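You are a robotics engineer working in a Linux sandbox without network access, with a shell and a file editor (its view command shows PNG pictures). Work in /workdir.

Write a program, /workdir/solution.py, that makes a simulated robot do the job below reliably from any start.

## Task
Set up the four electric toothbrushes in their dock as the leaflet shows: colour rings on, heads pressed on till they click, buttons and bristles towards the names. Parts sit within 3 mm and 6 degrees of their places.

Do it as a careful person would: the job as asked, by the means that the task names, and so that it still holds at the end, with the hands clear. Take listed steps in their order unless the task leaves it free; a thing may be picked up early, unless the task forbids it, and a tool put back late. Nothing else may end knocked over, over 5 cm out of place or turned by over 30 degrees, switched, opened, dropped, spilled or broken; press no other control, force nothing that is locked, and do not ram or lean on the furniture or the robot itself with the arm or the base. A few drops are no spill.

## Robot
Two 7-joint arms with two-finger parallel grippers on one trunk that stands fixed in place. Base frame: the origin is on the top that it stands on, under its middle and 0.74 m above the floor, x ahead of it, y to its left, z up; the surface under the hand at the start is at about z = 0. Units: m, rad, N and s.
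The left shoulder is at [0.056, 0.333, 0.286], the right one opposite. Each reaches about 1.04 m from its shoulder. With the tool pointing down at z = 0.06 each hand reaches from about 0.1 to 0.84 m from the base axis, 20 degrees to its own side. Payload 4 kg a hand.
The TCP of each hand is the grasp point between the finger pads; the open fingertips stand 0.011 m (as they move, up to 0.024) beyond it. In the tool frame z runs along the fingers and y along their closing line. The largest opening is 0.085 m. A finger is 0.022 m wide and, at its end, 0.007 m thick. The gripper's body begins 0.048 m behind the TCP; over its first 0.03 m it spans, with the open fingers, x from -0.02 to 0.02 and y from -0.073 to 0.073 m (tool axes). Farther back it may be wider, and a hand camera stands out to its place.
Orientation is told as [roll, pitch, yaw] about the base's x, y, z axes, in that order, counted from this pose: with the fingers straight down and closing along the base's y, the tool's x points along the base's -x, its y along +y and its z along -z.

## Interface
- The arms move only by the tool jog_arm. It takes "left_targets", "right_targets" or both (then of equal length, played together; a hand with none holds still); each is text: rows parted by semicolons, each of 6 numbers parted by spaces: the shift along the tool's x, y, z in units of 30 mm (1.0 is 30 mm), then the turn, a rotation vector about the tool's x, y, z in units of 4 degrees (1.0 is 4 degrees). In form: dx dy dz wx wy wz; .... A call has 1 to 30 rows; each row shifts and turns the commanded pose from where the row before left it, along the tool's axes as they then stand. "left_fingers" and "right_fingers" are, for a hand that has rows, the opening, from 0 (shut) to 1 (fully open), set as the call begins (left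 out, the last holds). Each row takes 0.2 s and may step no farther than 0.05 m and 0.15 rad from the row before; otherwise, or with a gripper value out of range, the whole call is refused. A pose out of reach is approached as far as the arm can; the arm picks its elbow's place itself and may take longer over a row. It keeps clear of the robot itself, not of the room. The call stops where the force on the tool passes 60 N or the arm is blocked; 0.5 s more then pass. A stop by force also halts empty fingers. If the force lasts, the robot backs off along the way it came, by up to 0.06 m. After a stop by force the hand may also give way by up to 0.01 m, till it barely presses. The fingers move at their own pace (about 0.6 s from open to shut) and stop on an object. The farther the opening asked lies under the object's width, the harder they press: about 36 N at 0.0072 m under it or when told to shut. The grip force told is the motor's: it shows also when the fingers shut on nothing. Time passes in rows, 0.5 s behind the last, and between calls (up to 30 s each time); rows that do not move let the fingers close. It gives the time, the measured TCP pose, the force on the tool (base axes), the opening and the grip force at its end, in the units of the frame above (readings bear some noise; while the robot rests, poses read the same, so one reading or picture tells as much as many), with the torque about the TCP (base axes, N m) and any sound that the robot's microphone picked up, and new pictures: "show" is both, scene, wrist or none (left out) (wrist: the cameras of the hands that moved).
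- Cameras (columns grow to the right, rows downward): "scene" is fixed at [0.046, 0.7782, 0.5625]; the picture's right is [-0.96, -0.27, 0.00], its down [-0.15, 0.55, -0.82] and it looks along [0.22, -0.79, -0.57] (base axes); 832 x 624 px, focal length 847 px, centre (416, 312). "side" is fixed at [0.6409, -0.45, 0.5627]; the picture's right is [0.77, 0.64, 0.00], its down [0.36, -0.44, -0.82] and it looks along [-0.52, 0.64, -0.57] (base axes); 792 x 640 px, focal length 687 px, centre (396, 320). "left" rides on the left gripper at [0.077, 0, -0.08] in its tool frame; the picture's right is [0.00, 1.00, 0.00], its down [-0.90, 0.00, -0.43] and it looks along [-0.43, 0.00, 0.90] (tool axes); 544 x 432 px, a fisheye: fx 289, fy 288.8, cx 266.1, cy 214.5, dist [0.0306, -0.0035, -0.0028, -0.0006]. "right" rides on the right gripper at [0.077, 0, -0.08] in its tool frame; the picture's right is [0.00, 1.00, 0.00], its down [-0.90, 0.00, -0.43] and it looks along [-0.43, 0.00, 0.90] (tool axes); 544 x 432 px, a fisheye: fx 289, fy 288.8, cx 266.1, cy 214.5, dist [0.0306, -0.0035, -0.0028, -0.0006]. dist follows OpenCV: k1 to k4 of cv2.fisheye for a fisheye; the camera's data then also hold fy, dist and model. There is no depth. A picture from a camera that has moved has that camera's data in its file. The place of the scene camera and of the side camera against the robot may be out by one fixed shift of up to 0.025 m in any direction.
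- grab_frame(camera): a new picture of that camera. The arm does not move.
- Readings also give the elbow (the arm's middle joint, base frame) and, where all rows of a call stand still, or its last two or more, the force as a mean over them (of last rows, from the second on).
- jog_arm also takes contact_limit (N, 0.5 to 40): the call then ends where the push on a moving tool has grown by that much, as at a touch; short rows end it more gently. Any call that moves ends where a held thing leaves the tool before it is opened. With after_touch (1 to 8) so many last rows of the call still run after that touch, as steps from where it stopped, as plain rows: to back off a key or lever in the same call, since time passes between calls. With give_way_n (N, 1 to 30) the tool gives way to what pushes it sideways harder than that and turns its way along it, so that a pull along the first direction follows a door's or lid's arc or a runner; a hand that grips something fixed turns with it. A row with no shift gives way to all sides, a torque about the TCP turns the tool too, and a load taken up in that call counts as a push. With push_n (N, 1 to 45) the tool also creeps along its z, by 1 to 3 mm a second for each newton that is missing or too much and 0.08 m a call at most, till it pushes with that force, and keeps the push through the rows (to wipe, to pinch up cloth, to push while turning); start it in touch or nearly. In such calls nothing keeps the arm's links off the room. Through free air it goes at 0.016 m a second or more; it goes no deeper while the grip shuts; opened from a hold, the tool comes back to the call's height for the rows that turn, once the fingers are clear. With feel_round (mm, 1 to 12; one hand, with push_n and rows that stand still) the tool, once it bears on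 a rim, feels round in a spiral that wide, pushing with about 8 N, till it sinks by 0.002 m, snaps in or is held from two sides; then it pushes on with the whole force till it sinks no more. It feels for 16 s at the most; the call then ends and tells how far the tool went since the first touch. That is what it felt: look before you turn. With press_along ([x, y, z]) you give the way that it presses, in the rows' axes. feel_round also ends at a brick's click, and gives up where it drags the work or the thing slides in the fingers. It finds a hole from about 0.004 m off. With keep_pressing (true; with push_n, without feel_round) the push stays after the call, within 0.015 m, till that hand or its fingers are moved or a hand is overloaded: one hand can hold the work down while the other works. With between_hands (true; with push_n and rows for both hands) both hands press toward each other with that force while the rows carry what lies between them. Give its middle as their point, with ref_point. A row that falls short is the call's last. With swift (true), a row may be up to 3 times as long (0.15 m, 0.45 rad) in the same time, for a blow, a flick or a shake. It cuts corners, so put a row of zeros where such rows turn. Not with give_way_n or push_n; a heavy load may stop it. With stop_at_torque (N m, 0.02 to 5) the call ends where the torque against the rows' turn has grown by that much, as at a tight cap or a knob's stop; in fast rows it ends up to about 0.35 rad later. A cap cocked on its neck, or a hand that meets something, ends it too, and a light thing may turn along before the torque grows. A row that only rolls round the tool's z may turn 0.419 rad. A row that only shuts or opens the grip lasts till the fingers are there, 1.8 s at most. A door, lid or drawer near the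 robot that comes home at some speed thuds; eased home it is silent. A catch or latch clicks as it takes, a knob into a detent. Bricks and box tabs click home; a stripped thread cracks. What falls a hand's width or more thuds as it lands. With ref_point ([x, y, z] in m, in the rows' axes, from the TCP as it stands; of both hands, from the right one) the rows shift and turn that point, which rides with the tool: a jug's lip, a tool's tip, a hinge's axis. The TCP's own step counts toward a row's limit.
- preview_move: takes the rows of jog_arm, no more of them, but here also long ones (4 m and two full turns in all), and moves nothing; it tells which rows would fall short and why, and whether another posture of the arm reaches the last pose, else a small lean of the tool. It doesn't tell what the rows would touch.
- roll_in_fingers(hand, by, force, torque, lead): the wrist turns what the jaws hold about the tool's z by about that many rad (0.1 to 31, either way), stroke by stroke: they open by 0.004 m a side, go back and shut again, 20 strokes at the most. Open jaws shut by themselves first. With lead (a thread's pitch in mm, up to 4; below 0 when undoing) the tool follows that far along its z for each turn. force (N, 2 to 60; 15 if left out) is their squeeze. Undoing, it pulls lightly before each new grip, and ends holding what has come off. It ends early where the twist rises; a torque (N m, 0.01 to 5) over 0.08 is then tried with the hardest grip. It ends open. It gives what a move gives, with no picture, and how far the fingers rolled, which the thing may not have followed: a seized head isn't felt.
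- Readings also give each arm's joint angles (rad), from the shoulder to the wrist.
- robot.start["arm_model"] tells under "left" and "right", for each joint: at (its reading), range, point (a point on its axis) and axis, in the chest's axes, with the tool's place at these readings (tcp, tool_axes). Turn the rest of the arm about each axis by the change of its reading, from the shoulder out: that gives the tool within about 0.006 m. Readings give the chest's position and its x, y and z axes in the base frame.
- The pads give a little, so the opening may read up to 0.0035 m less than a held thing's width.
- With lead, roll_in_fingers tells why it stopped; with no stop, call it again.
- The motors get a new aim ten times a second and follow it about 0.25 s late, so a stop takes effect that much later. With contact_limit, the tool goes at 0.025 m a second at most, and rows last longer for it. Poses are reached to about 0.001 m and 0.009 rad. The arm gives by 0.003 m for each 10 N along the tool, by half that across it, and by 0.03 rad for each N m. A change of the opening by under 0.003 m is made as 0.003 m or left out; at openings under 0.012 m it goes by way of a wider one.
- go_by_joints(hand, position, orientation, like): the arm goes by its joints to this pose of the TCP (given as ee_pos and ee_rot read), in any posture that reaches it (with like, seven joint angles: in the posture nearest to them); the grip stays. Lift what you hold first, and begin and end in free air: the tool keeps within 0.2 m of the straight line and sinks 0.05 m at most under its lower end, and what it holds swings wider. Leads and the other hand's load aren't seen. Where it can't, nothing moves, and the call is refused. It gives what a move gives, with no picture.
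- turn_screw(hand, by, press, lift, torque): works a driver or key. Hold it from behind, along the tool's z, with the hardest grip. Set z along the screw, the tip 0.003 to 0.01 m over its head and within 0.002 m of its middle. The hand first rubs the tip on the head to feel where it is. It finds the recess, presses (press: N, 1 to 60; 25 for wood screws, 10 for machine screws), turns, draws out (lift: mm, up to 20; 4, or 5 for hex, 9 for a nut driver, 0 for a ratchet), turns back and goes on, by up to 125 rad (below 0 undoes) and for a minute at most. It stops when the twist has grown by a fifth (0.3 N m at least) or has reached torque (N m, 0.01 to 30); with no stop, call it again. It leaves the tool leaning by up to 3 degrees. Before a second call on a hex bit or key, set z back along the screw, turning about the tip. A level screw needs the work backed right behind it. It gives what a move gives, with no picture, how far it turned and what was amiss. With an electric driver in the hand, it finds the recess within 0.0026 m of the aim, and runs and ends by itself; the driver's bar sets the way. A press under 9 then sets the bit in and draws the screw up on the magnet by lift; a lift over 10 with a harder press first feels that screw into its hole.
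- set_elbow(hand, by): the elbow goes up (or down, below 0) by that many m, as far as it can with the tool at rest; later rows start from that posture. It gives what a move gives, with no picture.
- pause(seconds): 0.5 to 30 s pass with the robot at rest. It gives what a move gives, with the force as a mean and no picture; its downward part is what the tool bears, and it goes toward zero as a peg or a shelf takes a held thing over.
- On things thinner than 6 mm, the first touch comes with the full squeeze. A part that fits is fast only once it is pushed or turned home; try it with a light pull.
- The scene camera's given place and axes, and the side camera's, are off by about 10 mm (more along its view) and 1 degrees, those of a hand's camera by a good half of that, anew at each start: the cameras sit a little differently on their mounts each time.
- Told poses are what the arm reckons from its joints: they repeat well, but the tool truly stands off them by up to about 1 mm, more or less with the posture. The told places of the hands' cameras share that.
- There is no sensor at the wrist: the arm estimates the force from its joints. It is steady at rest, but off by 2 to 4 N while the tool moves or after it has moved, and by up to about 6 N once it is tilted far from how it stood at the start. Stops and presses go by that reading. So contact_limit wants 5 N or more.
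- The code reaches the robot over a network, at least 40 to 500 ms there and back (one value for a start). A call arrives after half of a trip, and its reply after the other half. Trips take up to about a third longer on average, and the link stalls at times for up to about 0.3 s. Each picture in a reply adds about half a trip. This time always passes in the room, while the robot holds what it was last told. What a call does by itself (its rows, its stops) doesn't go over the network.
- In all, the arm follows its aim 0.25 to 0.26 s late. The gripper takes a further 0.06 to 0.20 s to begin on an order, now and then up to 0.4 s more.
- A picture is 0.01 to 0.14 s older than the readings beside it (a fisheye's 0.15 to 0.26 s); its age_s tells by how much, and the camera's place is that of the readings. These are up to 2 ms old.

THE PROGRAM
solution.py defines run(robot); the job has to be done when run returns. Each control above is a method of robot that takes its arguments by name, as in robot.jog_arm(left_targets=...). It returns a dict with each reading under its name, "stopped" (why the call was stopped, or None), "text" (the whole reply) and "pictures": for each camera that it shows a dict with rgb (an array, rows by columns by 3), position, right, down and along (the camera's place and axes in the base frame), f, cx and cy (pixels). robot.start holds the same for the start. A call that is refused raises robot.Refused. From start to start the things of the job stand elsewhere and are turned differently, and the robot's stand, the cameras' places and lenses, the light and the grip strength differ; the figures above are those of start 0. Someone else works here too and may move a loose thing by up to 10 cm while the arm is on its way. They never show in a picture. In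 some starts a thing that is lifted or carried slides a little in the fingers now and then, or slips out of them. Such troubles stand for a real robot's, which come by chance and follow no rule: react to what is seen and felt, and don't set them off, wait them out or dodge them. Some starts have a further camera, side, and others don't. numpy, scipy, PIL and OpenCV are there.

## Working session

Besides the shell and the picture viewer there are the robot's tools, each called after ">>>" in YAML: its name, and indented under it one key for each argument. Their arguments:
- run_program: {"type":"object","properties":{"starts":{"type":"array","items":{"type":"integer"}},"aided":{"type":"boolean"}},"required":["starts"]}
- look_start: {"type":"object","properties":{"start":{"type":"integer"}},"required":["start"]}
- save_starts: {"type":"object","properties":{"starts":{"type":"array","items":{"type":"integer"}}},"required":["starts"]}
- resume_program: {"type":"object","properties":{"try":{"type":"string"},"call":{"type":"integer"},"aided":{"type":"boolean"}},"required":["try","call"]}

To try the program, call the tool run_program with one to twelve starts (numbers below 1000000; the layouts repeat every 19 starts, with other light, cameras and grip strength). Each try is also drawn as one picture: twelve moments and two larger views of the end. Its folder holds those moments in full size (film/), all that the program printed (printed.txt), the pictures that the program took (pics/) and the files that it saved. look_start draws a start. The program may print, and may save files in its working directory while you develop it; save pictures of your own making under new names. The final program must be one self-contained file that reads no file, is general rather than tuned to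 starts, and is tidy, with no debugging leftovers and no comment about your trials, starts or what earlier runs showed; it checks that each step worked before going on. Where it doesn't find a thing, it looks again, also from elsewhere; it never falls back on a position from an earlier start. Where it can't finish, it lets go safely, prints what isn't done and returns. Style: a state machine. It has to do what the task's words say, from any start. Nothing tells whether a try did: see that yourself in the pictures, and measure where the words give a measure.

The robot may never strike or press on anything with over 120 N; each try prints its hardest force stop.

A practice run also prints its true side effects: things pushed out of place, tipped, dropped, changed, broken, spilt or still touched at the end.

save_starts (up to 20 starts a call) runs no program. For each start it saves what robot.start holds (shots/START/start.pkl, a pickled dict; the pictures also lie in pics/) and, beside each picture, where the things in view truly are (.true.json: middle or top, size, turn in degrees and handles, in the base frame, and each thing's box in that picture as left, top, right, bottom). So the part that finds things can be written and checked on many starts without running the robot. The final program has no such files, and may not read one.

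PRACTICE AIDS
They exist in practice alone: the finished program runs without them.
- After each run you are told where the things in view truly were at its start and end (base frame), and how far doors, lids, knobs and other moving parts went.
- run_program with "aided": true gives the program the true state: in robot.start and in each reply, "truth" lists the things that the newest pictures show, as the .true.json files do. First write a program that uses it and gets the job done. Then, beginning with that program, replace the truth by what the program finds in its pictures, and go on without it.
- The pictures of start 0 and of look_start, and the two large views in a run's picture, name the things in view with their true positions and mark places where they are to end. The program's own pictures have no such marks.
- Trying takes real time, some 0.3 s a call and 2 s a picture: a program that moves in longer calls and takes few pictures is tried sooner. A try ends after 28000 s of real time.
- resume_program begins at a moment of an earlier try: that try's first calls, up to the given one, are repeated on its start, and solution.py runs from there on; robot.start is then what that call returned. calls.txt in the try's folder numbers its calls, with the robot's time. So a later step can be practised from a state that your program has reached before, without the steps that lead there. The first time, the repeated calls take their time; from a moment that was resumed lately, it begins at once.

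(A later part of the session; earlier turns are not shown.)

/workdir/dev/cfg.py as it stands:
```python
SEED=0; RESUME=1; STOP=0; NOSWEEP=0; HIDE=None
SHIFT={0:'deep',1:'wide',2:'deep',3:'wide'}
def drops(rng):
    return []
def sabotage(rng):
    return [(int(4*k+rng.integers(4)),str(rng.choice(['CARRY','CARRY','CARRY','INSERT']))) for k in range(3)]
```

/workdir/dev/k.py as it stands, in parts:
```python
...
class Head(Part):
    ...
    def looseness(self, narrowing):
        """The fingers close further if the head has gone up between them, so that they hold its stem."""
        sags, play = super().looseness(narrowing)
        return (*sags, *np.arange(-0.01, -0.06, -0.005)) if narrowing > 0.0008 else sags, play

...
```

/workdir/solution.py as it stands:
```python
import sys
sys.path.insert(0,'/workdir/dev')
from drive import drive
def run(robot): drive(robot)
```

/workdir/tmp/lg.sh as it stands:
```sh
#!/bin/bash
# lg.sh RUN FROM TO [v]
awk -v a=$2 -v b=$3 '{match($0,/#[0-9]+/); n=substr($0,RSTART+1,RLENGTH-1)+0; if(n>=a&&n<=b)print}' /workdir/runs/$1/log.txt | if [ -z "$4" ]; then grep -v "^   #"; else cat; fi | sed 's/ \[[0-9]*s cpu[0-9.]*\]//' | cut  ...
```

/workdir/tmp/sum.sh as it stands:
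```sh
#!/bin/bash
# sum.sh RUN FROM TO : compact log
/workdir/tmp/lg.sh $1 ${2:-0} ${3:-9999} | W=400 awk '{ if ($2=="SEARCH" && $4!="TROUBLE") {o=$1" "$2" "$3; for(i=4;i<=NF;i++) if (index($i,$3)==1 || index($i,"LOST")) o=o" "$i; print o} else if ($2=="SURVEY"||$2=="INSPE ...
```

```bash
cd /workdir/tmp; W=170 ./sum.sh 044_start82 0 999; echo; W=170 ./lg.sh 044_start82 40 100 v; W=170 ./lg.sh 044_start82 175 230 v
```

```text
#0-25 SURVEY -; #25-27 INSPECT Ha1; #27-27 Ri1 right c2.9 p9 ; gap 1.5; REL (0,0,-0)
#48-48 He0 right c2.9 p0 ; #65-69 INSERT He0 TROUBLE the head of the black brush has shifted in the fingers
gap 1.8; REL (0,1,1,-4°)
#81-84 SEARCH He0 He0(-0,1,0,-3°)
#84-84 He0 right c1.3 p15 ; gap 6.0; PRESS True; REL (0,0,-1,-2°)
#112-112 He1 right c2.4 p0 ; #125-129 INSERT He1 TROUBLE the head of the white brush has shifted in the fingers
gap -1.3; REL (1,1,1,-2°)
#140-149 SEARCH He1 He1(0,1,1,4°)
#149-149 He1 right c0.8 p0 ; gap 12.8; PRESS True; REL (-1,0,-1,1°)
#180-180 He2 right c0.4 p0 ; #195-195 CARRY He2 TROUBLE the head of the pink brush cannot be put down as it is held
gap 0.0; REL (-1,1,1,1°)
#206-209 SEARCH He2
#209-209 He2 right c1.2 p15 ; gap 12.0; PRESS True; REL (-2,1,-2,-1°)
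#241-241 He3 right c0.3 p0 ; #254-258 INSERT He3 TROUBLE the head of the green brush has shifted in the fingers
gap 0.1; REL (-1,0,1,1°)
#269-276 SEARCH He3
#276-276 He3 right c0.7 p0 ; gap 13.0; PRESS True; REL (-1,1,-2,-0°)
#307-310 VERIFY He3; 
   #41 held (-1,0,0,tilt3/4) grip [ 3.7  0.6 27.2]
   #43 held (1,1,1,tilt4/4) grip [ 4.5 -0.4 25.8]
#40-45 INSERT Ri1 gap 1.5 F [ 1.7 -0.1  1.1]
#45-48 RELEASE Ri1 (0,0,-0)
#48-48 CHOOSE He0 right cost 2.9 pitch 0 rise 0.20 aside False
   #51 measure He0 True (-0,2,1,-7°) d0.0
   #53 measure He0 True (-0,1,1,-3°) d0.0
   #56 measure He0 True (0,1,1,-3°) d0.0
#61 SABOTAGE deep 0.0123
   #63 held (-0,2,-0,0°) grip [-0.  -0.4 54.7]
#48-63 GRASP He0 
#63-65 CARRY He0 
   #66 held (0,2,-2,-9°) grip [-1.6 -0.1 55.2]
   #68 held (0,4,-37,-6°,tilt4/3) grip [ 1.2 -0.5 90.2]
#65-69 INSERT He0 TROUBLE the head of the black brush has shifted in the fingers
#69-71 RECOVER He0 
#71-73 CARRY He0 
   #74 held (1,0,4,-4°) grip [ 1.9  0.  48.7]
   #76 held (1,-0,1,-4°,tilt2/3) grip [ 0.2 -0.1 51.3]
#73-78 INSERT He0 gap 1.8 F [ 1.1 -0.7  0.2]
#78-81 RELEASE He0 (0,1,1,-4°)
#81-81 CHOOSE He0 
#81-84 SEARCH He0 Ha0(-1,1,-0,-1°) Ha1(-0,2,-0,-1°) Ha2(-0,1,1,-0°) Ha3(0,1,1,-2°) Ri0(1,2,1) Ri1(1,1,-0) Ri2(0,1,1) Ri3(0,1,1) He0(-0,1,0,-3°) He1(-1,0,1,-4°) He2(-1,1,1
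#84-84 CHOOSE He0 right cost 1.3 pitch 15 rise 0.21 aside False
   #87 measure He0 True (0,0,0,-3°) d0.0
   #89 measure He0 True (0,0,0,-2°) d0.0
   #92 measure He0 True (0,0,0,-2°) d0.0
   #96 held (0,0,-0,-3°) grip [-17.2  -1.6  83.8]
#84-96 GRASP He0 
#96-97 CARRY He0 
   #98 held (0,1,-1,-3°) grip [-17.4  -1.7  84. ]
   #100 held (0,1,-0,-3°) grip [-17.2  -1.6  83.8]
#97-102 INSERT He0 gap 6.0 F [ 1.4  0.9 -0.6]
#177-180 RELEASE He1 (-1,0,-1,1°)
#180-180 CHOOSE He2 right cost 0.4 pitch 0 rise 0.20 aside False
   #183 measure He2 True (-1,1,1,-4°) d0.0
   #185 measure He2 True (-1,1,1,-2°) d0.0
   #188 measure He2 True (-1,0,1,-2°) d0.0
#193 SABOTAGE deep 0.0109
   #195 held (-1,1,-1,3°) grip [-1.1  0.1 49.1]
#180-195 GRASP He2 
#195-195 CARRY He2 TROUBLE the head of the pink brush cannot be put down as it is held
#195-197 RECOVER He2 
#197-198 CARRY He2 
   #199 held (0,-0,3,5°) grip [ 0.6  0.3 45.7]
   #201 held (0,0,-0,1°,tilt3/3) grip [-1.   0.  48.7]
#198-203 INSERT He2 gap 0.0 F [ 1.8 -0.4  2.4]
#203-206 RELEASE He2 (-1,1,1,1°)
#206-206 CHOOSE He2 
#206-209 SEARCH He2 Ha0(-0,0,-1,-0°) Ha1(-1,0,-1,-0°) Ha2(-1,0,0,-0°) Ha3(-1,-0,1,-2°) Ri0(-2,0,0) Ri1(-2,0,-1) Ri2(-1,0,1) Ri3(-1,1,0) He0(-1,0,-1,-2°) He1(-1,0,-1,1°) H
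#209-209 CHOOSE He2 right cost 1.2 pitch 15 rise 0.21 aside False
   #212 measure He2 True (0,1,0,-4°) d0.0
   #214 measure He2 True (-0,1,0,-2°) d0.0
   #217 measure He2 True (-0,1,0,-3°) d0.0
   #221 held (-0,1,-1,1°) grip [-18.4   1.1  82.7]
#209-221 GRASP He2 
#221-222 CARRY He2 
   #223 held (0,1,-0,-2°) grip [-18.3   1.1  82.7]
   #225 held (0,1,-0,-2°) grip [-18.6   1.2  83.1]
#222-227 INSERT He2 gap 12.0 F [0.3 0.1 0.4]
#227-238 PRESS He2 home True
```

```bash
cd /workdir; sed -i 's/if narrowing > 0.0008 else sags/if narrowing > 0.0005 else sags/' src/g_parts.py; cat src/*.py > solution.py; cp solution.py dev/k.py; cp solution.py dev/solution_045.py; rm -rf src_bak10; cp -r src src_bak10; awk 'length>120' solution.py | wc -l; python -c "import ast;ast.parse(open('solution.py').read())"; diff dev/solution_040.py solution.py; sed -i 's/RESUME=1/RESUME=0/; s/^SHIFT=.*/SHIFT={}/' dev/cfg.py
```

```text
0
1344c1344
<         return (*sags, *np.arange(-0.01, -0.06, -0.005)) if narrowing > 0.0008 else sags, play
---
>         return (*sags, *np.arange(-0.01, -0.06, -0.005)) if narrowing > 0.0005 else sags, play
2392c2392,2393
<         So is a head that gets right down unpressed: it is beside its shaft.
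---
>         So is a head that gets right down unpressed: it is beside its shaft. A head goes on only while the fingers
>         still hold its disc squarely, as that alone sets the way its bristles face.
2397,2398d2397
<         if head and length(self.grip[0] - self.first_grip[0]) > 0.02:
<             raise Trouble(f"the {part.name} is no longer held by its disc")
2408c2407,2409
<             arrived = hand.glide(raised(shifted, -0.012 - slid), step=0.0025, touch=TOUCH)
---
>             if head and (slid > 0.02 or abs(hand.opening - self.first_width) > 0.00025):
>                 raise Trouble(f"the {part.name} has shifted in the fingers")
>             arrived = hand.glide(raised(shifted, -0.012 - max(slid, -min(sags))), step=0.0025, touch=TOUCH)
```

>>> run_program:
  starts: [145,146,147,148,149,150,151,152,153,154,155,156]

```text
start 145: the program ran to its end; ended at 739 s after 350 calls; force stops 0; side effects: none; picture: runs/045_start145/film.png
truly, at the start (base frame, m): toothbrush dock middle [0.377, -0.141, 0.017], turned 125.0 degrees; black toothbrush handle middle [0.159, 0.051, 0.085], turned -32.0 degrees; red brush ring middle [0.294, -0.238, 0.004], turned -66.0 degrees; white toothbrush handle middle [0.232, -0.048, 0.085], turned -92.0 degrees; purple brush ring middle [0.201, -0.097, 0.004], turned 84.0 degrees; pink toothbrush handle middle [0.174, -0.161, 0.085], turned 7.0 degrees; yellow brush ring middle [0.198, -0.307, 0.004], turned -37.0 degrees; green toothbrush handle middle [0.111, -0.039, 0.085], turned -27.0 degrees; blue brush ring middle [0.574, -0.304, 0.004], turned 88.0 degrees; fresh brush head middle [0.356, -0.412, 0.05], turned -15.0 degrees; fresh brush head middle [0.395, -0.423, 0.05], turned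 -15.0 degrees; fresh brush head middle [0.433, -0.433, 0.05], turned -15.0 degrees; fresh brush head middle [0.472, -0.444, 0.05], turned -15.0 degrees; leaflet middle [0.55, -0.043, 0.133], turned -44.0 degrees; brush head holder middle [0.415, -0.426, 0.014], turned -15.0 degrees; ninth socket switch middle [0.964, -0.104, 0.287], turned to -7.0 degrees (shut -7.0, open 7.0)
truly, at the end (base frame, m): toothbrush dock middle [0.377, -0.141, 0.017], turned 125.0 degrees; black toothbrush handle middle [0.422, -0.219, 0.105], turned 125.0 degrees; red brush ring middle [0.422, -0.219, 0.164], turned -59.0 degrees; white toothbrush handle middle [0.388, -0.17, 0.105], turned 125.0 degrees; purple brush ring middle [0.387, -0.17, 0.164], turned 91.0 degrees; pink toothbrush handle middle [0.353, -0.121, 0.105], turned 125.0 degrees; yellow brush ring middle [0.353, -0.121, 0.164], turned -20.0 degrees; green toothbrush handle middle [0.318, -0.072, 0.105], turned 127.0 degrees; blue brush ring middle [0.319, -0.071, 0.164], turned 153.0 degrees; fresh brush head middle [0.354, -0.12, 0.207], turned 125.0 degrees; fresh brush head middle [0.32, -0.07, 0.206], turned 125.0 degrees; fresh brush head middle [0.424, -0.218, 0.206], turned 125.0 degrees; fresh brush head middle [0.389, -0.168, 0.206], turned 125.0 degrees
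truly, parts that move: ninth socket switch turns from -7 (shut) to 7 (open) degrees: -7 at the start, -7 to -7 on the way, -7 at the end
All four toothbrushes are set up.

start 146: the program ran to its end; ended at 1147 s after 525 calls; force stops 0; side effects: none; picture: runs/045_start146/film.png
truly, at the start (base frame, m): toothbrush dock middle [0.221, 0.035, 0.017], turned 91.0 degrees; black toothbrush handle middle [0.064, 0.175, 0.085], turned -100.0 degrees; red brush ring middle [0.291, -0.185, 0.004], turned -151.0 degrees; white toothbrush handle middle [0.203, 0.226, 0.085], turned -111.0 degrees; purple brush ring middle [0.135, 0.02, 0.004], turned 147.0 degrees; pink toothbrush handle middle [0.08, 0.227, 0.085], turned -46.0 degrees; yellow brush ring middle [0.202, -0.183, 0.004], turned -136.0 degrees; green toothbrush handle middle [0.193, 0.287, 0.085], turned -125.0 degrees; blue brush ring middle [0.328, 0.031, 0.004], turned -119.0 degrees; fresh brush head middle [0.089, -0.076, 0.05], turned -99.0 degrees; fresh brush head middle [0.083, -0.115, 0.05], turned -99.0 degrees; fresh brush head middle [0.077, -0.155, 0.05], turned -99.0 degrees; fresh brush head middle [0.071, -0.194, 0.05], turned -99.0 degrees; ninth socket switch middle [0.709, -0.355, 0.287], turned to -7.0 degrees (shut -7.0, open 7.0); leaflet middle [0.502, 0.087, 0.133], turned -98.0 degrees; tenth socket switch middle [0.709, -0.385, 0.287], turned to 7.0 degrees (shut -7.0, open 7.0)
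truly, at the end (base frame, m): toothbrush dock middle [0.221, 0.035, 0.017], turned 91.0 degrees; black toothbrush handle middle [0.215, -0.055, 0.105], turned 90.0 degrees; red brush ring middle [0.215, -0.056, 0.164], turned -106.0 degrees; white toothbrush handle middle [0.213, 0.004, 0.105], turned 91.0 degrees; purple brush ring middle [0.213, 0.004, 0.164], turned 133.0 degrees; pink toothbrush handle middle [0.212, 0.064, 0.105], turned 90.0 degrees; yellow brush ring middle [0.212, 0.064, 0.164], turned -179.0 degrees; green toothbrush handle middle [0.211, 0.125, 0.105], turned 91.0 degrees; blue brush ring middle [0.212, 0.124, 0.164], turned -170.0 degrees; fresh brush head middle [0.217, -0.055, 0.207], turned 88.0 degrees; fresh brush head middle [0.214, 0.064, 0.206], turned 89.0 degrees; fresh brush head middle [0.215, 0.004, 0.207], turned 89.0 degrees; fresh brush head middle [0.213, 0.125, 0.206], turned 91.0 degrees
truly, parts that move: ninth socket switch turns from -7 (shut) to 7 (open) degrees: -7 at the start, -7 to -7 on the way, -7 at the end; tenth socket switch turns from -7 (shut) to 7 (open) degrees: 7 at the start, 7 to 7 on the way, 7 at the end
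Trouble in CARRY: stopped (right hand): the held thing left the tool; the commanded pose is now the measured one
Trouble in GRASP: something is not where it was
Trouble in CARRY: stopped (left hand): the held thing left the tool; the commanded pose is now the measured one
All four toothbrushes are set up.

start 147: the program ran to its end; ended at 851 s after 373 calls; force stops 0; side effects: none; picture: runs/045_start147/film.png
truly, at the start (base frame, m): toothbrush dock middle [0.385, -0.272, 0.017], turned -57.0 degrees; black toothbrush handle middle [0.096, -0.209, 0.085], turned 2.0 degrees; red brush ring middle [0.247, -0.288, 0.004], turned -66.0 degrees; white toothbrush handle middle [0.259, -0.116, 0.085], turned -35.0 degrees; purple brush ring middle [0.357, -0.61, 0.004], turned 80.0 degrees; pink toothbrush handle middle [0.167, -0.324, 0.085], turned -3.0 degrees; yellow brush ring middle [0.644, -0.382, 0.004], turned 154.0 degrees; green toothbrush handle middle [0.165, -0.182, 0.085], turned -67.0 degrees; blue brush ring middle [0.297, -0.375, 0.004], turned 79.0 degrees; fresh brush head middle [0.485, -0.447, 0.05], turned -57.0 degrees; fresh brush head middle [0.507, -0.481, 0.05], turned -57.0 degrees; fresh brush head middle [0.529, -0.514, 0.05], turned -57.0 degrees; fresh brush head middle [0.551, -0.548, 0.05], turned -57.0 degrees; brush head holder middle [0.52, -0.497, 0.014], turned -57.0 degrees; leaflet middle [0.633, -0.1, 0.133], turned -58.0 degrees
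truly, at the end (base frame, m): toothbrush dock middle [0.385, -0.272, 0.017], turned -57.0 degrees; black toothbrush handle middle [0.344, -0.192, 0.105], turned -57.0 degrees; red brush ring middle [0.344, -0.192, 0.164], turned -48.0 degrees; white toothbrush handle middle [0.377, -0.242, 0.105], turned -56.0 degrees; purple brush ring middle [0.376, -0.241, 0.164], turned 162.0 degrees; pink toothbrush handle middle [0.409, -0.293, 0.105], turned -57.0 degrees; yellow brush ring middle [0.409, -0.293, 0.164], turned 175.0 degrees; green toothbrush handle middle [0.441, -0.343, 0.105], turned -59.0 degrees; blue brush ring middle [0.441, -0.342, 0.164], turned 22.0 degrees; fresh brush head middle [0.343, -0.193, 0.207], turned -55.0 degrees; fresh brush head middle [0.375, -0.243, 0.206], turned -56.0 degrees; fresh brush head middle [0.407, -0.294, 0.207], turned -56.0 degrees; fresh brush head middle [0.439, -0.343, 0.207], turned -57.0 degrees
All four toothbrushes are set up.

start 148: the program ran to its end; ended at 1018 s after 396 calls; force stops 0; side effects: none; picture: runs/045_start148/film.png
truly, at the start (base frame, m): toothbrush dock middle [0.222, 0.042, 0.017], turned -112.0 degrees; black toothbrush handle middle [0.241, 0.328, 0.085], turned -68.0 degrees; red brush ring middle [0.132, -0.137, 0.004], turned -132.0 degrees; white toothbrush handle middle [0.375, 0.25, 0.085], turned -105.0 degrees; purple brush ring middle [0.381, -0.08, 0.004], turned -118.0 degrees; pink toothbrush handle middle [0.202, 0.267, 0.085], turned -68.0 degrees; yellow brush ring middle [0.212, -0.313, 0.004], turned 92.0 degrees; green toothbrush handle middle [0.303, 0.301, 0.085], turned -94.0 degrees; blue brush ring middle [0.384, -0.204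, 0.004], turned -169.0 degrees; fresh brush head middle [0.263, -0.139, 0.05], turned -102.0 degrees; fresh brush head middle [0.255, -0.179, 0.05], turned -102.0 degrees; fresh brush head middle [0.247, -0.218, 0.05], turned -102.0 degrees; fresh brush head middle [0.239, -0.257, 0.05], turned -102.0 degrees; leaflet middle [0.551, 0.076, 0.133], turned -88.0 degrees; snake plant middle [0.645, -0.49, 0.25], turned -90.0 degrees; brush head holder middle [0.253, -0.199, 0.014], turned -102.0 degrees
truly, at the end (base frame, m): toothbrush dock middle [0.222, 0.042, 0.017], turned -112.0 degrees; black toothbrush handle middle [0.262, 0.122, 0.105], turned -113.0 degrees; red brush ring middle [0.263, 0.123, 0.164], turned -93.0 degrees; white toothbrush handle middle [0.24, 0.066, 0.105], turned -113.0 degrees; purple brush ring middle [0.24, 0.066, 0.164], turned -154.0 degrees; pink toothbrush handle middle [0.219, 0.011, 0.105], turned -111.0 degrees; yellow brush ring middle [0.219, 0.01, 0.164], turned 100.0 degrees; green toothbrush handle middle [0.196, -0.046, 0.105], turned -111.0 degrees; blue brush ring middle [0.197, -0.046, 0.164], turned -176.0 degrees; fresh brush head middle [0.217, 0.012, 0.208], turned -109.0 degrees; fresh brush head middle [0.194, -0.045, 0.207], turned -112.0 degrees; fresh brush head middle [0.26, 0.123, 0.207], turned -112.0 degrees; fresh brush head middle [0.238, 0.067, 0.207], turned -111.0 degrees
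Trouble in GRASP: stopped in row 9 (right hand): the held thing left the tool; the commanded pose is now the measured one
Trouble in GRASP: something is not where it was
All four toothbrushes are set up.

start 149: the program ran to its end; ended at 877 s after 409 calls; force stops 0; side effects: none; picture: runs/045_start149/film.png
truly, at the start (base frame, m): toothbrush dock middle [0.18, 0.026, 0.017], turned -89.0 degrees; black toothbrush handle middle [0.217, 0.387, 0.085], turned -59.0 degrees; red brush ring middle [0.028, -0.102, 0.004], turned -79.0 degrees; white toothbrush handle middle [0.276, 0.266, 0.085], turned -115.0 degrees; purple brush ring middle [0.182, -0.208, 0.004], turned 132.0 degrees; pink toothbrush handle middle [0.14, 0.277, 0.085], turned -33.0 degrees; yellow brush ring middle [0.315, 0.183, 0.004], turned -157.0 degrees; green toothbrush handle middle [0.424, 0.338, 0.085], turned -94.0 degrees; blue brush ring middle [0.262, -0.228, 0.004], turned -16.0 degrees; fresh brush head middle [0.277, -0.05, 0.05], turned -86.0 degrees; fresh brush head middle [0.28, -0.09, 0.05], turned -86.0 degrees; fresh brush head middle [0.283, -0.129, 0.05], turned -86.0 degrees; fresh brush head middle [0.286, -0.169, 0.05], turned -86.0 degrees; leaflet middle [0.519, 0.058, 0.133], turned -107.0 degrees; brush head holder middle [0.284, -0.109, 0.014], turned -86.0 degrees; snake plant middle [0.645, -0.44, 0.25], turned -90.0 degrees
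truly, at the end (base frame, m): toothbrush dock middle [0.18, 0.026, 0.017], turned -89.0 degrees; black toothbrush handle middle [0.185, 0.117, 0.105], turned -89.0 degrees; red brush ring middle [0.186, 0.117, 0.164], turned -87.0 degrees; white toothbrush handle middle [0.188, 0.056, 0.105], turned -87.0 degrees; purple brush ring middle [0.188, 0.056, 0.164], turned -89.0 degrees; pink toothbrush handle middle [0.188, -0.004, 0.105], turned -89.0 degrees; yellow brush ring middle [0.188, -0.004, 0.164], turned 160.0 degrees; green toothbrush handle middle [0.19, -0.064, 0.105], turned -90.0 degrees; blue brush ring middle [0.191, -0.064, 0.164], turned -14.0 degrees; fresh brush head middle [0.186, 0.056, 0.207], turned -87.0 degrees; fresh brush head middle [0.183, 0.117, 0.207], turned -90.0 degrees; fresh brush head middle [0.186, -0.004, 0.206], turned -90.0 degrees; fresh brush head middle [0.188, -0.064, 0.207], turned -89.0 degrees
truly, parts that move: tenth socket switch turns from -7 (shut) to 7 (open) degrees: 7 at the start, 7 to 7 on the way, 7 at the end
Trouble in GRASP: something is not where it was
All four toothbrushes are set up.

start 150: the program ran to its end; ended at 901 s after 386 calls; force stops 0; side effects: none; picture: runs/045_start150/film.png
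truly, at the start (base frame, m): toothbrush dock middle [0.277, -0.238, 0.017], turned 99.0 degrees; black toothbrush handle middle [0.073, -0.204, 0.085], turned 4.0 degrees; red brush ring middle [0.227, -0.398, 0.004], turned -15.0 degrees; white toothbrush handle middle [0.227, -0.04, 0.085], turned -35.0 degrees; purple brush ring middle [0.564, -0.253, 0.004], turned -81.0 degrees; pink toothbrush handle middle [0.09, -0.084, 0.085], turned 26.0 degrees; yellow brush ring middle [0.585, -0.376, 0.004], turned -106.0 degrees; green toothbrush handle middle [0.151, -0.128, 0.085], turned -75.0 degrees; blue brush ring middle [0.341, -0.521, 0.004], turned -126.0 degrees; fresh brush head middle [0.429, -0.331, 0.05], turned -46.0 degrees; fresh brush head middle [0.456, -0.36, 0.05], turned -46.0 degrees; fresh brush head middle [0.484, -0.389, 0.05], turned -46.0 degrees; fresh brush head middle [0.512, -0.418, 0.05], turned -46.0 degrees; leaflet middle [0.461, 0.076, 0.133], turned -43.0 degrees; brush head holder middle [0.472, -0.373, 0.014], turned -46.0 degrees
truly, at the end (base frame, m): toothbrush dock middle [0.277, -0.238, 0.017], turned 99.0 degrees; black toothbrush handle middle [0.283, -0.328, 0.105], turned 99.0 degrees; red brush ring middle [0.282, -0.328, 0.164], turned -7.0 degrees; white toothbrush handle middle [0.274, -0.268, 0.105], turned 99.0 degrees; purple brush ring middle [0.274, -0.269, 0.164], turned -106.0 degrees; pink toothbrush handle middle [0.265, -0.21, 0.105], turned 101.0 degrees; yellow brush ring middle [0.265, -0.21, 0.164], turned -130.0 degrees; green toothbrush handle middle [0.256, -0.15, 0.105], turned 99.0 degrees; blue brush ring middle [0.255, -0.149, 0.164], turned -43.0 degrees; fresh brush head middle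 [0.285, -0.328, 0.207], turned 97.0 degrees; fresh brush head middle [0.276, -0.268, 0.207], turned 97.0 degrees; fresh brush head middle [0.267, -0.21, 0.207], turned 96.0 degrees; fresh brush head middle [0.258, -0.149, 0.207], turned 98.0 degrees
Trouble in GRASP: the fingers missed the yellow ring
All four toothbrushes are set up.

start 151: the program ran to its end; ended at 753 s after 398 calls; force stops 0; side effects: none; picture: runs/045_start151/film.png
truly, at the start (base frame, m): toothbrush dock middle [0.363, -0.236, 0.017], turned 13.0 degrees; black toothbrush handle middle [0.1, -0.142, 0.085], turned -34.0 degrees; red brush ring middle [0.549, -0.304, 0.004], turned 19.0 degrees; white toothbrush handle middle [0.184, -0.12, 0.085], turned -88.0 degrees; purple brush ring middle [0.375, -0.584, 0.004], turned -91.0 degrees; pink toothbrush handle middle [0.258, -0.096, 0.085], turned -24.0 degrees; yellow brush ring middle [0.614, -0.574, 0.004], turned -12.0 degrees; green toothbrush handle middle [0.135, -0.057, 0.085], turned -43.0 degrees; blue brush ring middle [0.518, -0.63, 0.004], turned 74.0 degrees; fresh brush head middle [0.466, -0.368, 0.05], turned -59.0 degrees; fresh brush head middle [0.486, -0.402, 0.05], turned -59.0 degrees; fresh brush head middle [0.507, -0.436, 0.05], turned -59.0 degrees; fresh brush head middle [0.527, -0.471, 0.05], turned -59.0 degrees; brush head holder middle [0.498, -0.418, 0.014], turned -59.0 degrees; leaflet middle [0.614, -0.05, 0.133], turned -39.0 degrees
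truly, at the end (base frame, m): toothbrush dock middle [0.363, -0.236, 0.017], turned 13.0 degrees; black toothbrush handle middle [0.274, -0.248, 0.105], turned 13.0 degrees; red brush ring middle [0.274, -0.248, 0.164], turned -28.0 degrees; white toothbrush handle middle [0.332, -0.236, 0.105], turned 12.0 degrees; purple brush ring middle [0.332, -0.236, 0.164], turned -34.0 degrees; pink toothbrush handle middle [0.39, -0.222, 0.105], turned 13.0 degrees; yellow brush ring middle [0.39, -0.222, 0.164], turned -15.0 degrees; green toothbrush handle middle [0.449, -0.209, 0.105], turned 12.0 degrees; blue brush ring middle [0.449, -0.208, 0.164], turned 114.0 degrees; fresh brush head middle [0.274, -0.25, 0.208], turned 11.0 degrees; fresh brush head middle [0.332, -0.238, 0.206], turned 11.0 degrees; fresh brush head middle [0.391, -0.224, 0.206], turned 12.0 degrees; fresh brush head middle [0.45, -0.211, 0.207], turned 14.0 degrees
Trouble in GRASP: something is not where it was
All four toothbrushes are set up.

start 152: the program ran to its end; ended at 904 s after 357 calls; force stops 0; side effects: none; picture: runs/045_start152/film.png
truly, at the start (base frame, m): toothbrush dock middle [0.289, 0.225, 0.017], turned -171.0 degrees; black toothbrush handle middle [0.152, 0.419, 0.085], turned -41.0 degrees; red brush ring middle [0.183, -0.172, 0.004], turned 162.0 degrees; white toothbrush handle middle [0.328, 0.351, 0.085], turned -123.0 degrees; purple brush ring middle [0.242, 0.081, 0.004], turned 161.0 degrees; pink toothbrush handle middle [0.151, 0.335, 0.085], turned -19.0 degrees; yellow brush ring middle [0.298, -0.219, 0.004], turned 1.0 degrees; green toothbrush handle middle [0.38, 0.344, 0.085], turned -80.0 degrees; blue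 brush ring middle [0.303, 0.082, 0.004], turned 50.0 degrees; fresh brush head middle [0.197, 0.012, 0.05], turned -81.0 degrees; fresh brush head middle [0.203, -0.028, 0.05], turned -81.0 degrees; fresh brush head middle [0.209, -0.067, 0.05], turned -81.0 degrees; fresh brush head middle [0.215, -0.107, 0.05], turned -81.0 degrees; leaflet middle [0.594, 0.145, 0.133], turned -91.0 degrees; brush head holder middle [0.208, -0.047, 0.014], turned -81.0 degrees
truly, at the end (base frame, m): toothbrush dock middle [0.289, 0.225, 0.017], turned -171.0 degrees; black toothbrush handle middle [0.379, 0.232, 0.105], turned -168.0 degrees; red brush ring middle [0.38, 0.232, 0.164], turned -128.0 degrees; white toothbrush handle middle [0.319, 0.222, 0.105], turned -170.0 degrees; purple brush ring middle [0.319, 0.222, 0.164], turned -145.0 degrees; pink toothbrush handle middle [0.261, 0.212, 0.105], turned -169.0 degrees; yellow brush ring middle [0.261, 0.212, 0.164], turned -80.0 degrees; green toothbrush handle middle [0.201, 0.202, 0.105], turned -170.0 degrees; blue brush ring middle [0.201, 0.202, 0.164], turned 58.0 degrees; fresh brush head middle [0.201, 0.204, 0.206], turned -169.0 degrees; fresh brush head middle [0.319, 0.224, 0.207], turned -170.0 degrees; fresh brush head middle [0.261, 0.214, 0.207], turned -172.0 degrees; fresh brush head middle [0.379, 0.234, 0.207], turned -171.0 degrees
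All four toothbrushes are set up.

start 153: the program ran to its end; ended at 837 s after 381 calls; force stops 0; side effects: none; picture: runs/045_start153/film.png
truly, at the start (base frame, m): toothbrush dock middle [0.18, 0.149, 0.017], turned -171.0 degrees; black toothbrush handle middle [0.122, 0.25, 0.085], turned -93.0 degrees; red brush ring middle [0.352, -0.232, 0.004], turned 35.0 degrees; white toothbrush handle middle [0.279, 0.266, 0.085], turned -104.0 degrees; purple brush ring middle [0.163, -0.034, 0.004], turned 107.0 degrees; pink toothbrush handle middle [0.206, 0.303, 0.085], turned -52.0 degrees; yellow brush ring middle [0.151, -0.298, 0.004], turned 59.0 degrees; green toothbrush handle middle [0.188, 0.407, 0.085], turned -72.0 degrees; blue brush ring middle [0.171, 0.004, 0.004], turned -53.0 degrees; fresh brush head middle [0.226, -0.08, 0.05], turned -84.0 degrees; fresh brush head middle [0.231, -0.12, 0.05], turned -84.0 degrees; fresh brush head middle [0.235, -0.16, 0.05], turned -84.0 degrees; fresh brush head middle [0.239, -0.2, 0.05], turned -84.0 degrees; leaflet middle [0.534, 0.027, 0.133], turned -72.0 degrees; ninth socket switch middle [0.809, -0.305, 0.287], turned to -7.0 degrees (shut -7.0, open 7.0); snake plant middle [0.645, -0.44, 0.25], turned -90.0 degrees
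truly, at the end (base frame, m): toothbrush dock middle [0.18, 0.149, 0.017], turned -171.0 degrees; black toothbrush handle middle [0.27, 0.154, 0.105], turned -172.0 degrees; red brush ring middle [0.271, 0.154, 0.164], turned -151.0 degrees; white toothbrush handle middle [0.21, 0.146, 0.105], turned -171.0 degrees; purple brush ring middle [0.21, 0.147, 0.164], turned -155.0 degrees; pink toothbrush handle middle [0.152, 0.137, 0.105], turned -171.0 degrees; yellow brush ring middle [0.151, 0.138, 0.164], turned 22.0 degrees; green toothbrush handle middle [0.092, 0.128, 0.105], turned -173.0 degrees; blue brush ring middle [0.092, 0.129, 0.164], turned -44.0 degrees; fresh brush head middle [0.27, 0.156, 0.207], turned -171.0 degrees; fresh brush head middle [0.21, 0.148, 0.206], turned -174.0 degrees; fresh brush head middle [0.151, 0.139, 0.206], turned -174.0 degrees; fresh brush head middle [0.092, 0.131, 0.206], turned -172.0 degrees
truly, parts that move: ninth socket switch turns from -7 (shut) to 7 (open) degrees: -7 at the start, -7 to -7 on the way, -7 at the end; tenth socket switch turns from -7 (shut) to 7 (open) degrees: 7 at the start, 7 to 7 on the way, 7 at the end
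All four toothbrushes are set up.

start 154: the program ran to its end; ended at 1236 s after 323 calls; force stops 0; side effects: none; picture: runs/045_start154/film.png
truly, at the start (base frame, m): toothbrush dock middle [0.35, -0.286, 0.017], turned -45.0 degrees; black toothbrush handle middle [0.327, -0.13, 0.085], turned -29.0 degrees; red brush ring middle [0.434, -0.241, 0.004], turned 143.0 degrees; white toothbrush handle middle [0.172, -0.132, 0.085], turned -83.0 degrees; purple brush ring middle [0.26, -0.313, 0.004], turned -149.0 degrees; pink toothbrush handle middle [0.257, -0.138, 0.085], turned 25.0 degrees; yellow brush ring middle [0.381, -0.539, 0.004], turned -177.0 degrees; green toothbrush handle middle [0.247, -0.04, 0.085], turned -73.0 degrees; blue brush ring middle [0.469, -0.562, 0.004], turned -111.0 degrees; fresh brush head middle [0.495, -0.414, 0.05], turned -59.0 degrees; fresh brush head middle [0.515, -0.448, 0.05], turned -59.0 degrees; fresh brush head middle [0.536, -0.483, 0.05], turned -59.0 degrees; fresh brush head middle [0.556, -0.517, 0.05], turned -59.0 degrees; leaflet middle [0.604, -0.154, 0.133], turned -42.0 degrees; brush head holder middle [0.527, -0.465, 0.014], turned -59.0 degrees
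truly, at the end (base frame, m): toothbrush dock middle [0.35, -0.286, 0.017], turned -45.0 degrees; black toothbrush handle middle [0.327, -0.13, 0.085], turned -29.0 degrees; red brush ring middle [0.434, -0.241, 0.004], turned 143.0 degrees; white toothbrush handle middle [0.172, -0.132, 0.085], turned -83.0 degrees; purple brush ring middle [0.26, -0.313, 0.004], turned -149.0 degrees; pink toothbrush handle middle [0.257, -0.138, 0.085], turned 25.0 degrees; yellow brush ring middle [0.381, -0.539, 0.004], turned -177.0 degrees; green toothbrush handle middle [0.247, -0.04, 0.085], turned -73.0 degrees; blue brush ring middle [0.469, -0.562, 0.004], turned -111.0 degrees; fresh brush head middle [0.495, -0.414, 0.05], turned -59.0 degrees; fresh brush head middle [0.515, -0.448, 0.05], turned -59.0 degrees; fresh brush head middle [0.536, -0.483, 0.05], turned -59.0 degrees; fresh brush head middle [0.556, -0.517, 0.05], turned -59.0 degrees
The dock, the holder or the leaflet was not found; looking again.
The dock, the holder or the leaflet was not found; looking again.
The dock, the holder or the leaflet was not found; looking again.
The dock, the holder or the leaflet was not found; looking again.
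The dock, the holder or the leaflet was not found; looking again.
The dock, the holder or the leaflet was not found; looking again.
The dock, the holder or the leaflet was not found; looking again.
The dock, the holder or the leaflet was not found; looking again.
The dock, the holder or the leaflet was not found; looking again.
The dock, the holder or the leaflet was not found; looking again.
The dock, the holder or the leaflet was not found; looking again.
The dock, the holder or the leaflet was not found; looking again.
The dock, the holder or the leaflet was not found; looking again.
The dock, the holder or the leaflet was not found; looking again.
Not done: black handle, white handle, pink handle, green handle, red ring, purple ring, yellow ring, blue ring, head of the black brush, head of the white brush, head of the pink brush, head of the green brush

start 155: the program ran to its end; ended at 758 s after 345 calls; force stops 0; side effects: none; picture: runs/045_start155/film.png
truly, at the start (base frame, m): toothbrush dock middle [0.243, 0.067, 0.017], turned -91.0 degrees; black toothbrush handle middle [0.158, 0.314, 0.085], turned -93.0 degrees; red brush ring middle [0.329, -0.252, 0.004], turned 130.0 degrees; white toothbrush handle middle [0.313, 0.23, 0.085], turned -126.0 degrees; purple brush ring middle [0.34, 0.164, 0.004], turned -16.0 degrees; pink toothbrush handle middle [0.145, 0.203, 0.085], turned -28.0 degrees; yellow brush ring middle [0.321, -0.008, 0.004], turned -123.0 degrees; green toothbrush handle middle [0.223, 0.352, 0.085], turned -82.0 degrees; blue brush ring middle [0.41, -0.357, 0.004], turned 147.0 degrees; fresh brush head middle [0.212, -0.187, 0.05], turned -115.0 degrees; fresh brush head middle [0.195, -0.223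, 0.05], turned -115.0 degrees; fresh brush head middle [0.178, -0.26, 0.05], turned -115.0 degrees; fresh brush head middle [0.162, -0.296, 0.05], turned -115.0 degrees; leaflet middle [0.55, 0.005, 0.133], turned -103.0 degrees; ninth socket switch middle [0.809, -0.355, 0.287], turned to -7.0 degrees (shut -7.0, open 7.0); tenth socket switch middle [0.809, -0.385, 0.287], turned to 7.0 degrees (shut -7.0, open 7.0)
truly, at the end (base frame, m): toothbrush dock middle [0.243, 0.067, 0.017], turned -91.0 degrees; black toothbrush handle middle [0.253, 0.157, 0.105], turned -91.0 degrees; red brush ring middle [0.253, 0.156, 0.164], turned 69.0 degrees; white toothbrush handle middle [0.252, 0.097, 0.105], turned -92.0 degrees; purple brush ring middle [0.253, 0.097, 0.164], turned -17.0 degrees; pink toothbrush handle middle [0.25, 0.036, 0.105], turned -92.0 degrees; yellow brush ring middle [0.25, 0.036, 0.164], turned -162.0 degrees; green toothbrush handle middle [0.249, -0.023, 0.105], turned -89.0 degrees; blue brush ring middle [0.249, -0.024, 0.164], turned -154.0 degrees; fresh brush head middle [0.251, 0.157, 0.206], turned -88.0 degrees; fresh brush head middle [0.248, 0.036, 0.207], turned -89.0 degrees; fresh brush head middle [0.247, -0.023, 0.206], turned -89.0 degrees; fresh brush head middle [0.25, 0.096, 0.207], turned -91.0 degrees
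truly, parts that move: ninth socket switch turns from -7 (shut) to 7 (open) degrees: -7 at the start, -7 to -7 on the way, -7 at the end; tenth socket switch turns from -7 (shut) to 7 (open) degrees: 7 at the start, 7 to 7 on the way, 7 at the end
All four toothbrushes are set up.

start 156: the program ran to its end; ended at 799 s after 383 calls; force stops 0; side effects: none; picture: runs/045_start156/film.png
truly, at the start (base frame, m): toothbrush dock middle [0.169, 0.035, 0.017], turned 108.0 degrees; black toothbrush handle middle [0.197, 0.34, 0.085], turned -77.0 degrees; red brush ring middle [0.363, -0.048, 0.004], turned -35.0 degrees; white toothbrush handle middle [0.324, 0.177, 0.085], turned -96.0 degrees; purple brush ring middle [0.307, -0.08, 0.004], turned 144.0 degrees; pink toothbrush handle middle [0.159, 0.261, 0.085], turned -74.0 degrees; yellow brush ring middle [0.037, -0.09, 0.004], turned -7.0 degrees; green toothbrush handle middle [0.233, 0.23, 0.085], turned -84.0 degrees; blue brush ring middle [0.185, -0.197, 0.004], turned 22.0 degrees; fresh brush head middle [0.291, -0.154, 0.05], turned -67.0 degrees; fresh brush head middle [0.307, -0.191, 0.05], turned -67.0 degrees; fresh brush head middle [0.323, -0.227, 0.05], turned -67.0 degrees; fresh brush head middle [0.339, -0.264, 0.05], turned -67.0 degrees; leaflet middle [0.55, 0.059, 0.133], turned -100.0 degrees; snake plant middle [0.645, -0.49, 0.25], turned -90.0 degrees; brush head holder middle [0.317, -0.208, 0.014], turned -67.0 degrees
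truly, at the end (base frame, m): toothbrush dock middle [0.169, 0.035, 0.017], turned 108.0 degrees; black toothbrush handle middle [0.188, -0.053, 0.105], turned 108.0 degrees; red brush ring middle [0.188, -0.054, 0.164], turned -4.0 degrees; white toothbrush handle middle [0.17, 0.004, 0.105], turned 106.0 degrees; purple brush ring middle [0.171, 0.003, 0.164], turned 163.0 degrees; pink toothbrush handle middle [0.153, 0.062, 0.105], turned 108.0 degrees; yellow brush ring middle [0.153, 0.062, 0.164], turned -35.0 degrees; green toothbrush handle middle [0.133, 0.118, 0.105], turned 108.0 degrees; blue brush ring middle [0.133, 0.118, 0.164], turned 27.0 degrees; fresh brush head middle [0.172, 0.004, 0.206], turned 107.0 degrees; fresh brush head middle [0.19, -0.053, 0.206], turned 105.0 degrees; fresh brush head middle [0.135, 0.119, 0.206], turned 111.0 degrees; fresh brush head middle [0.155, 0.063, 0.207], turned 108.0 degrees
Trouble in GRASP: something is not where it was
All four toothbrushes are set up.
```

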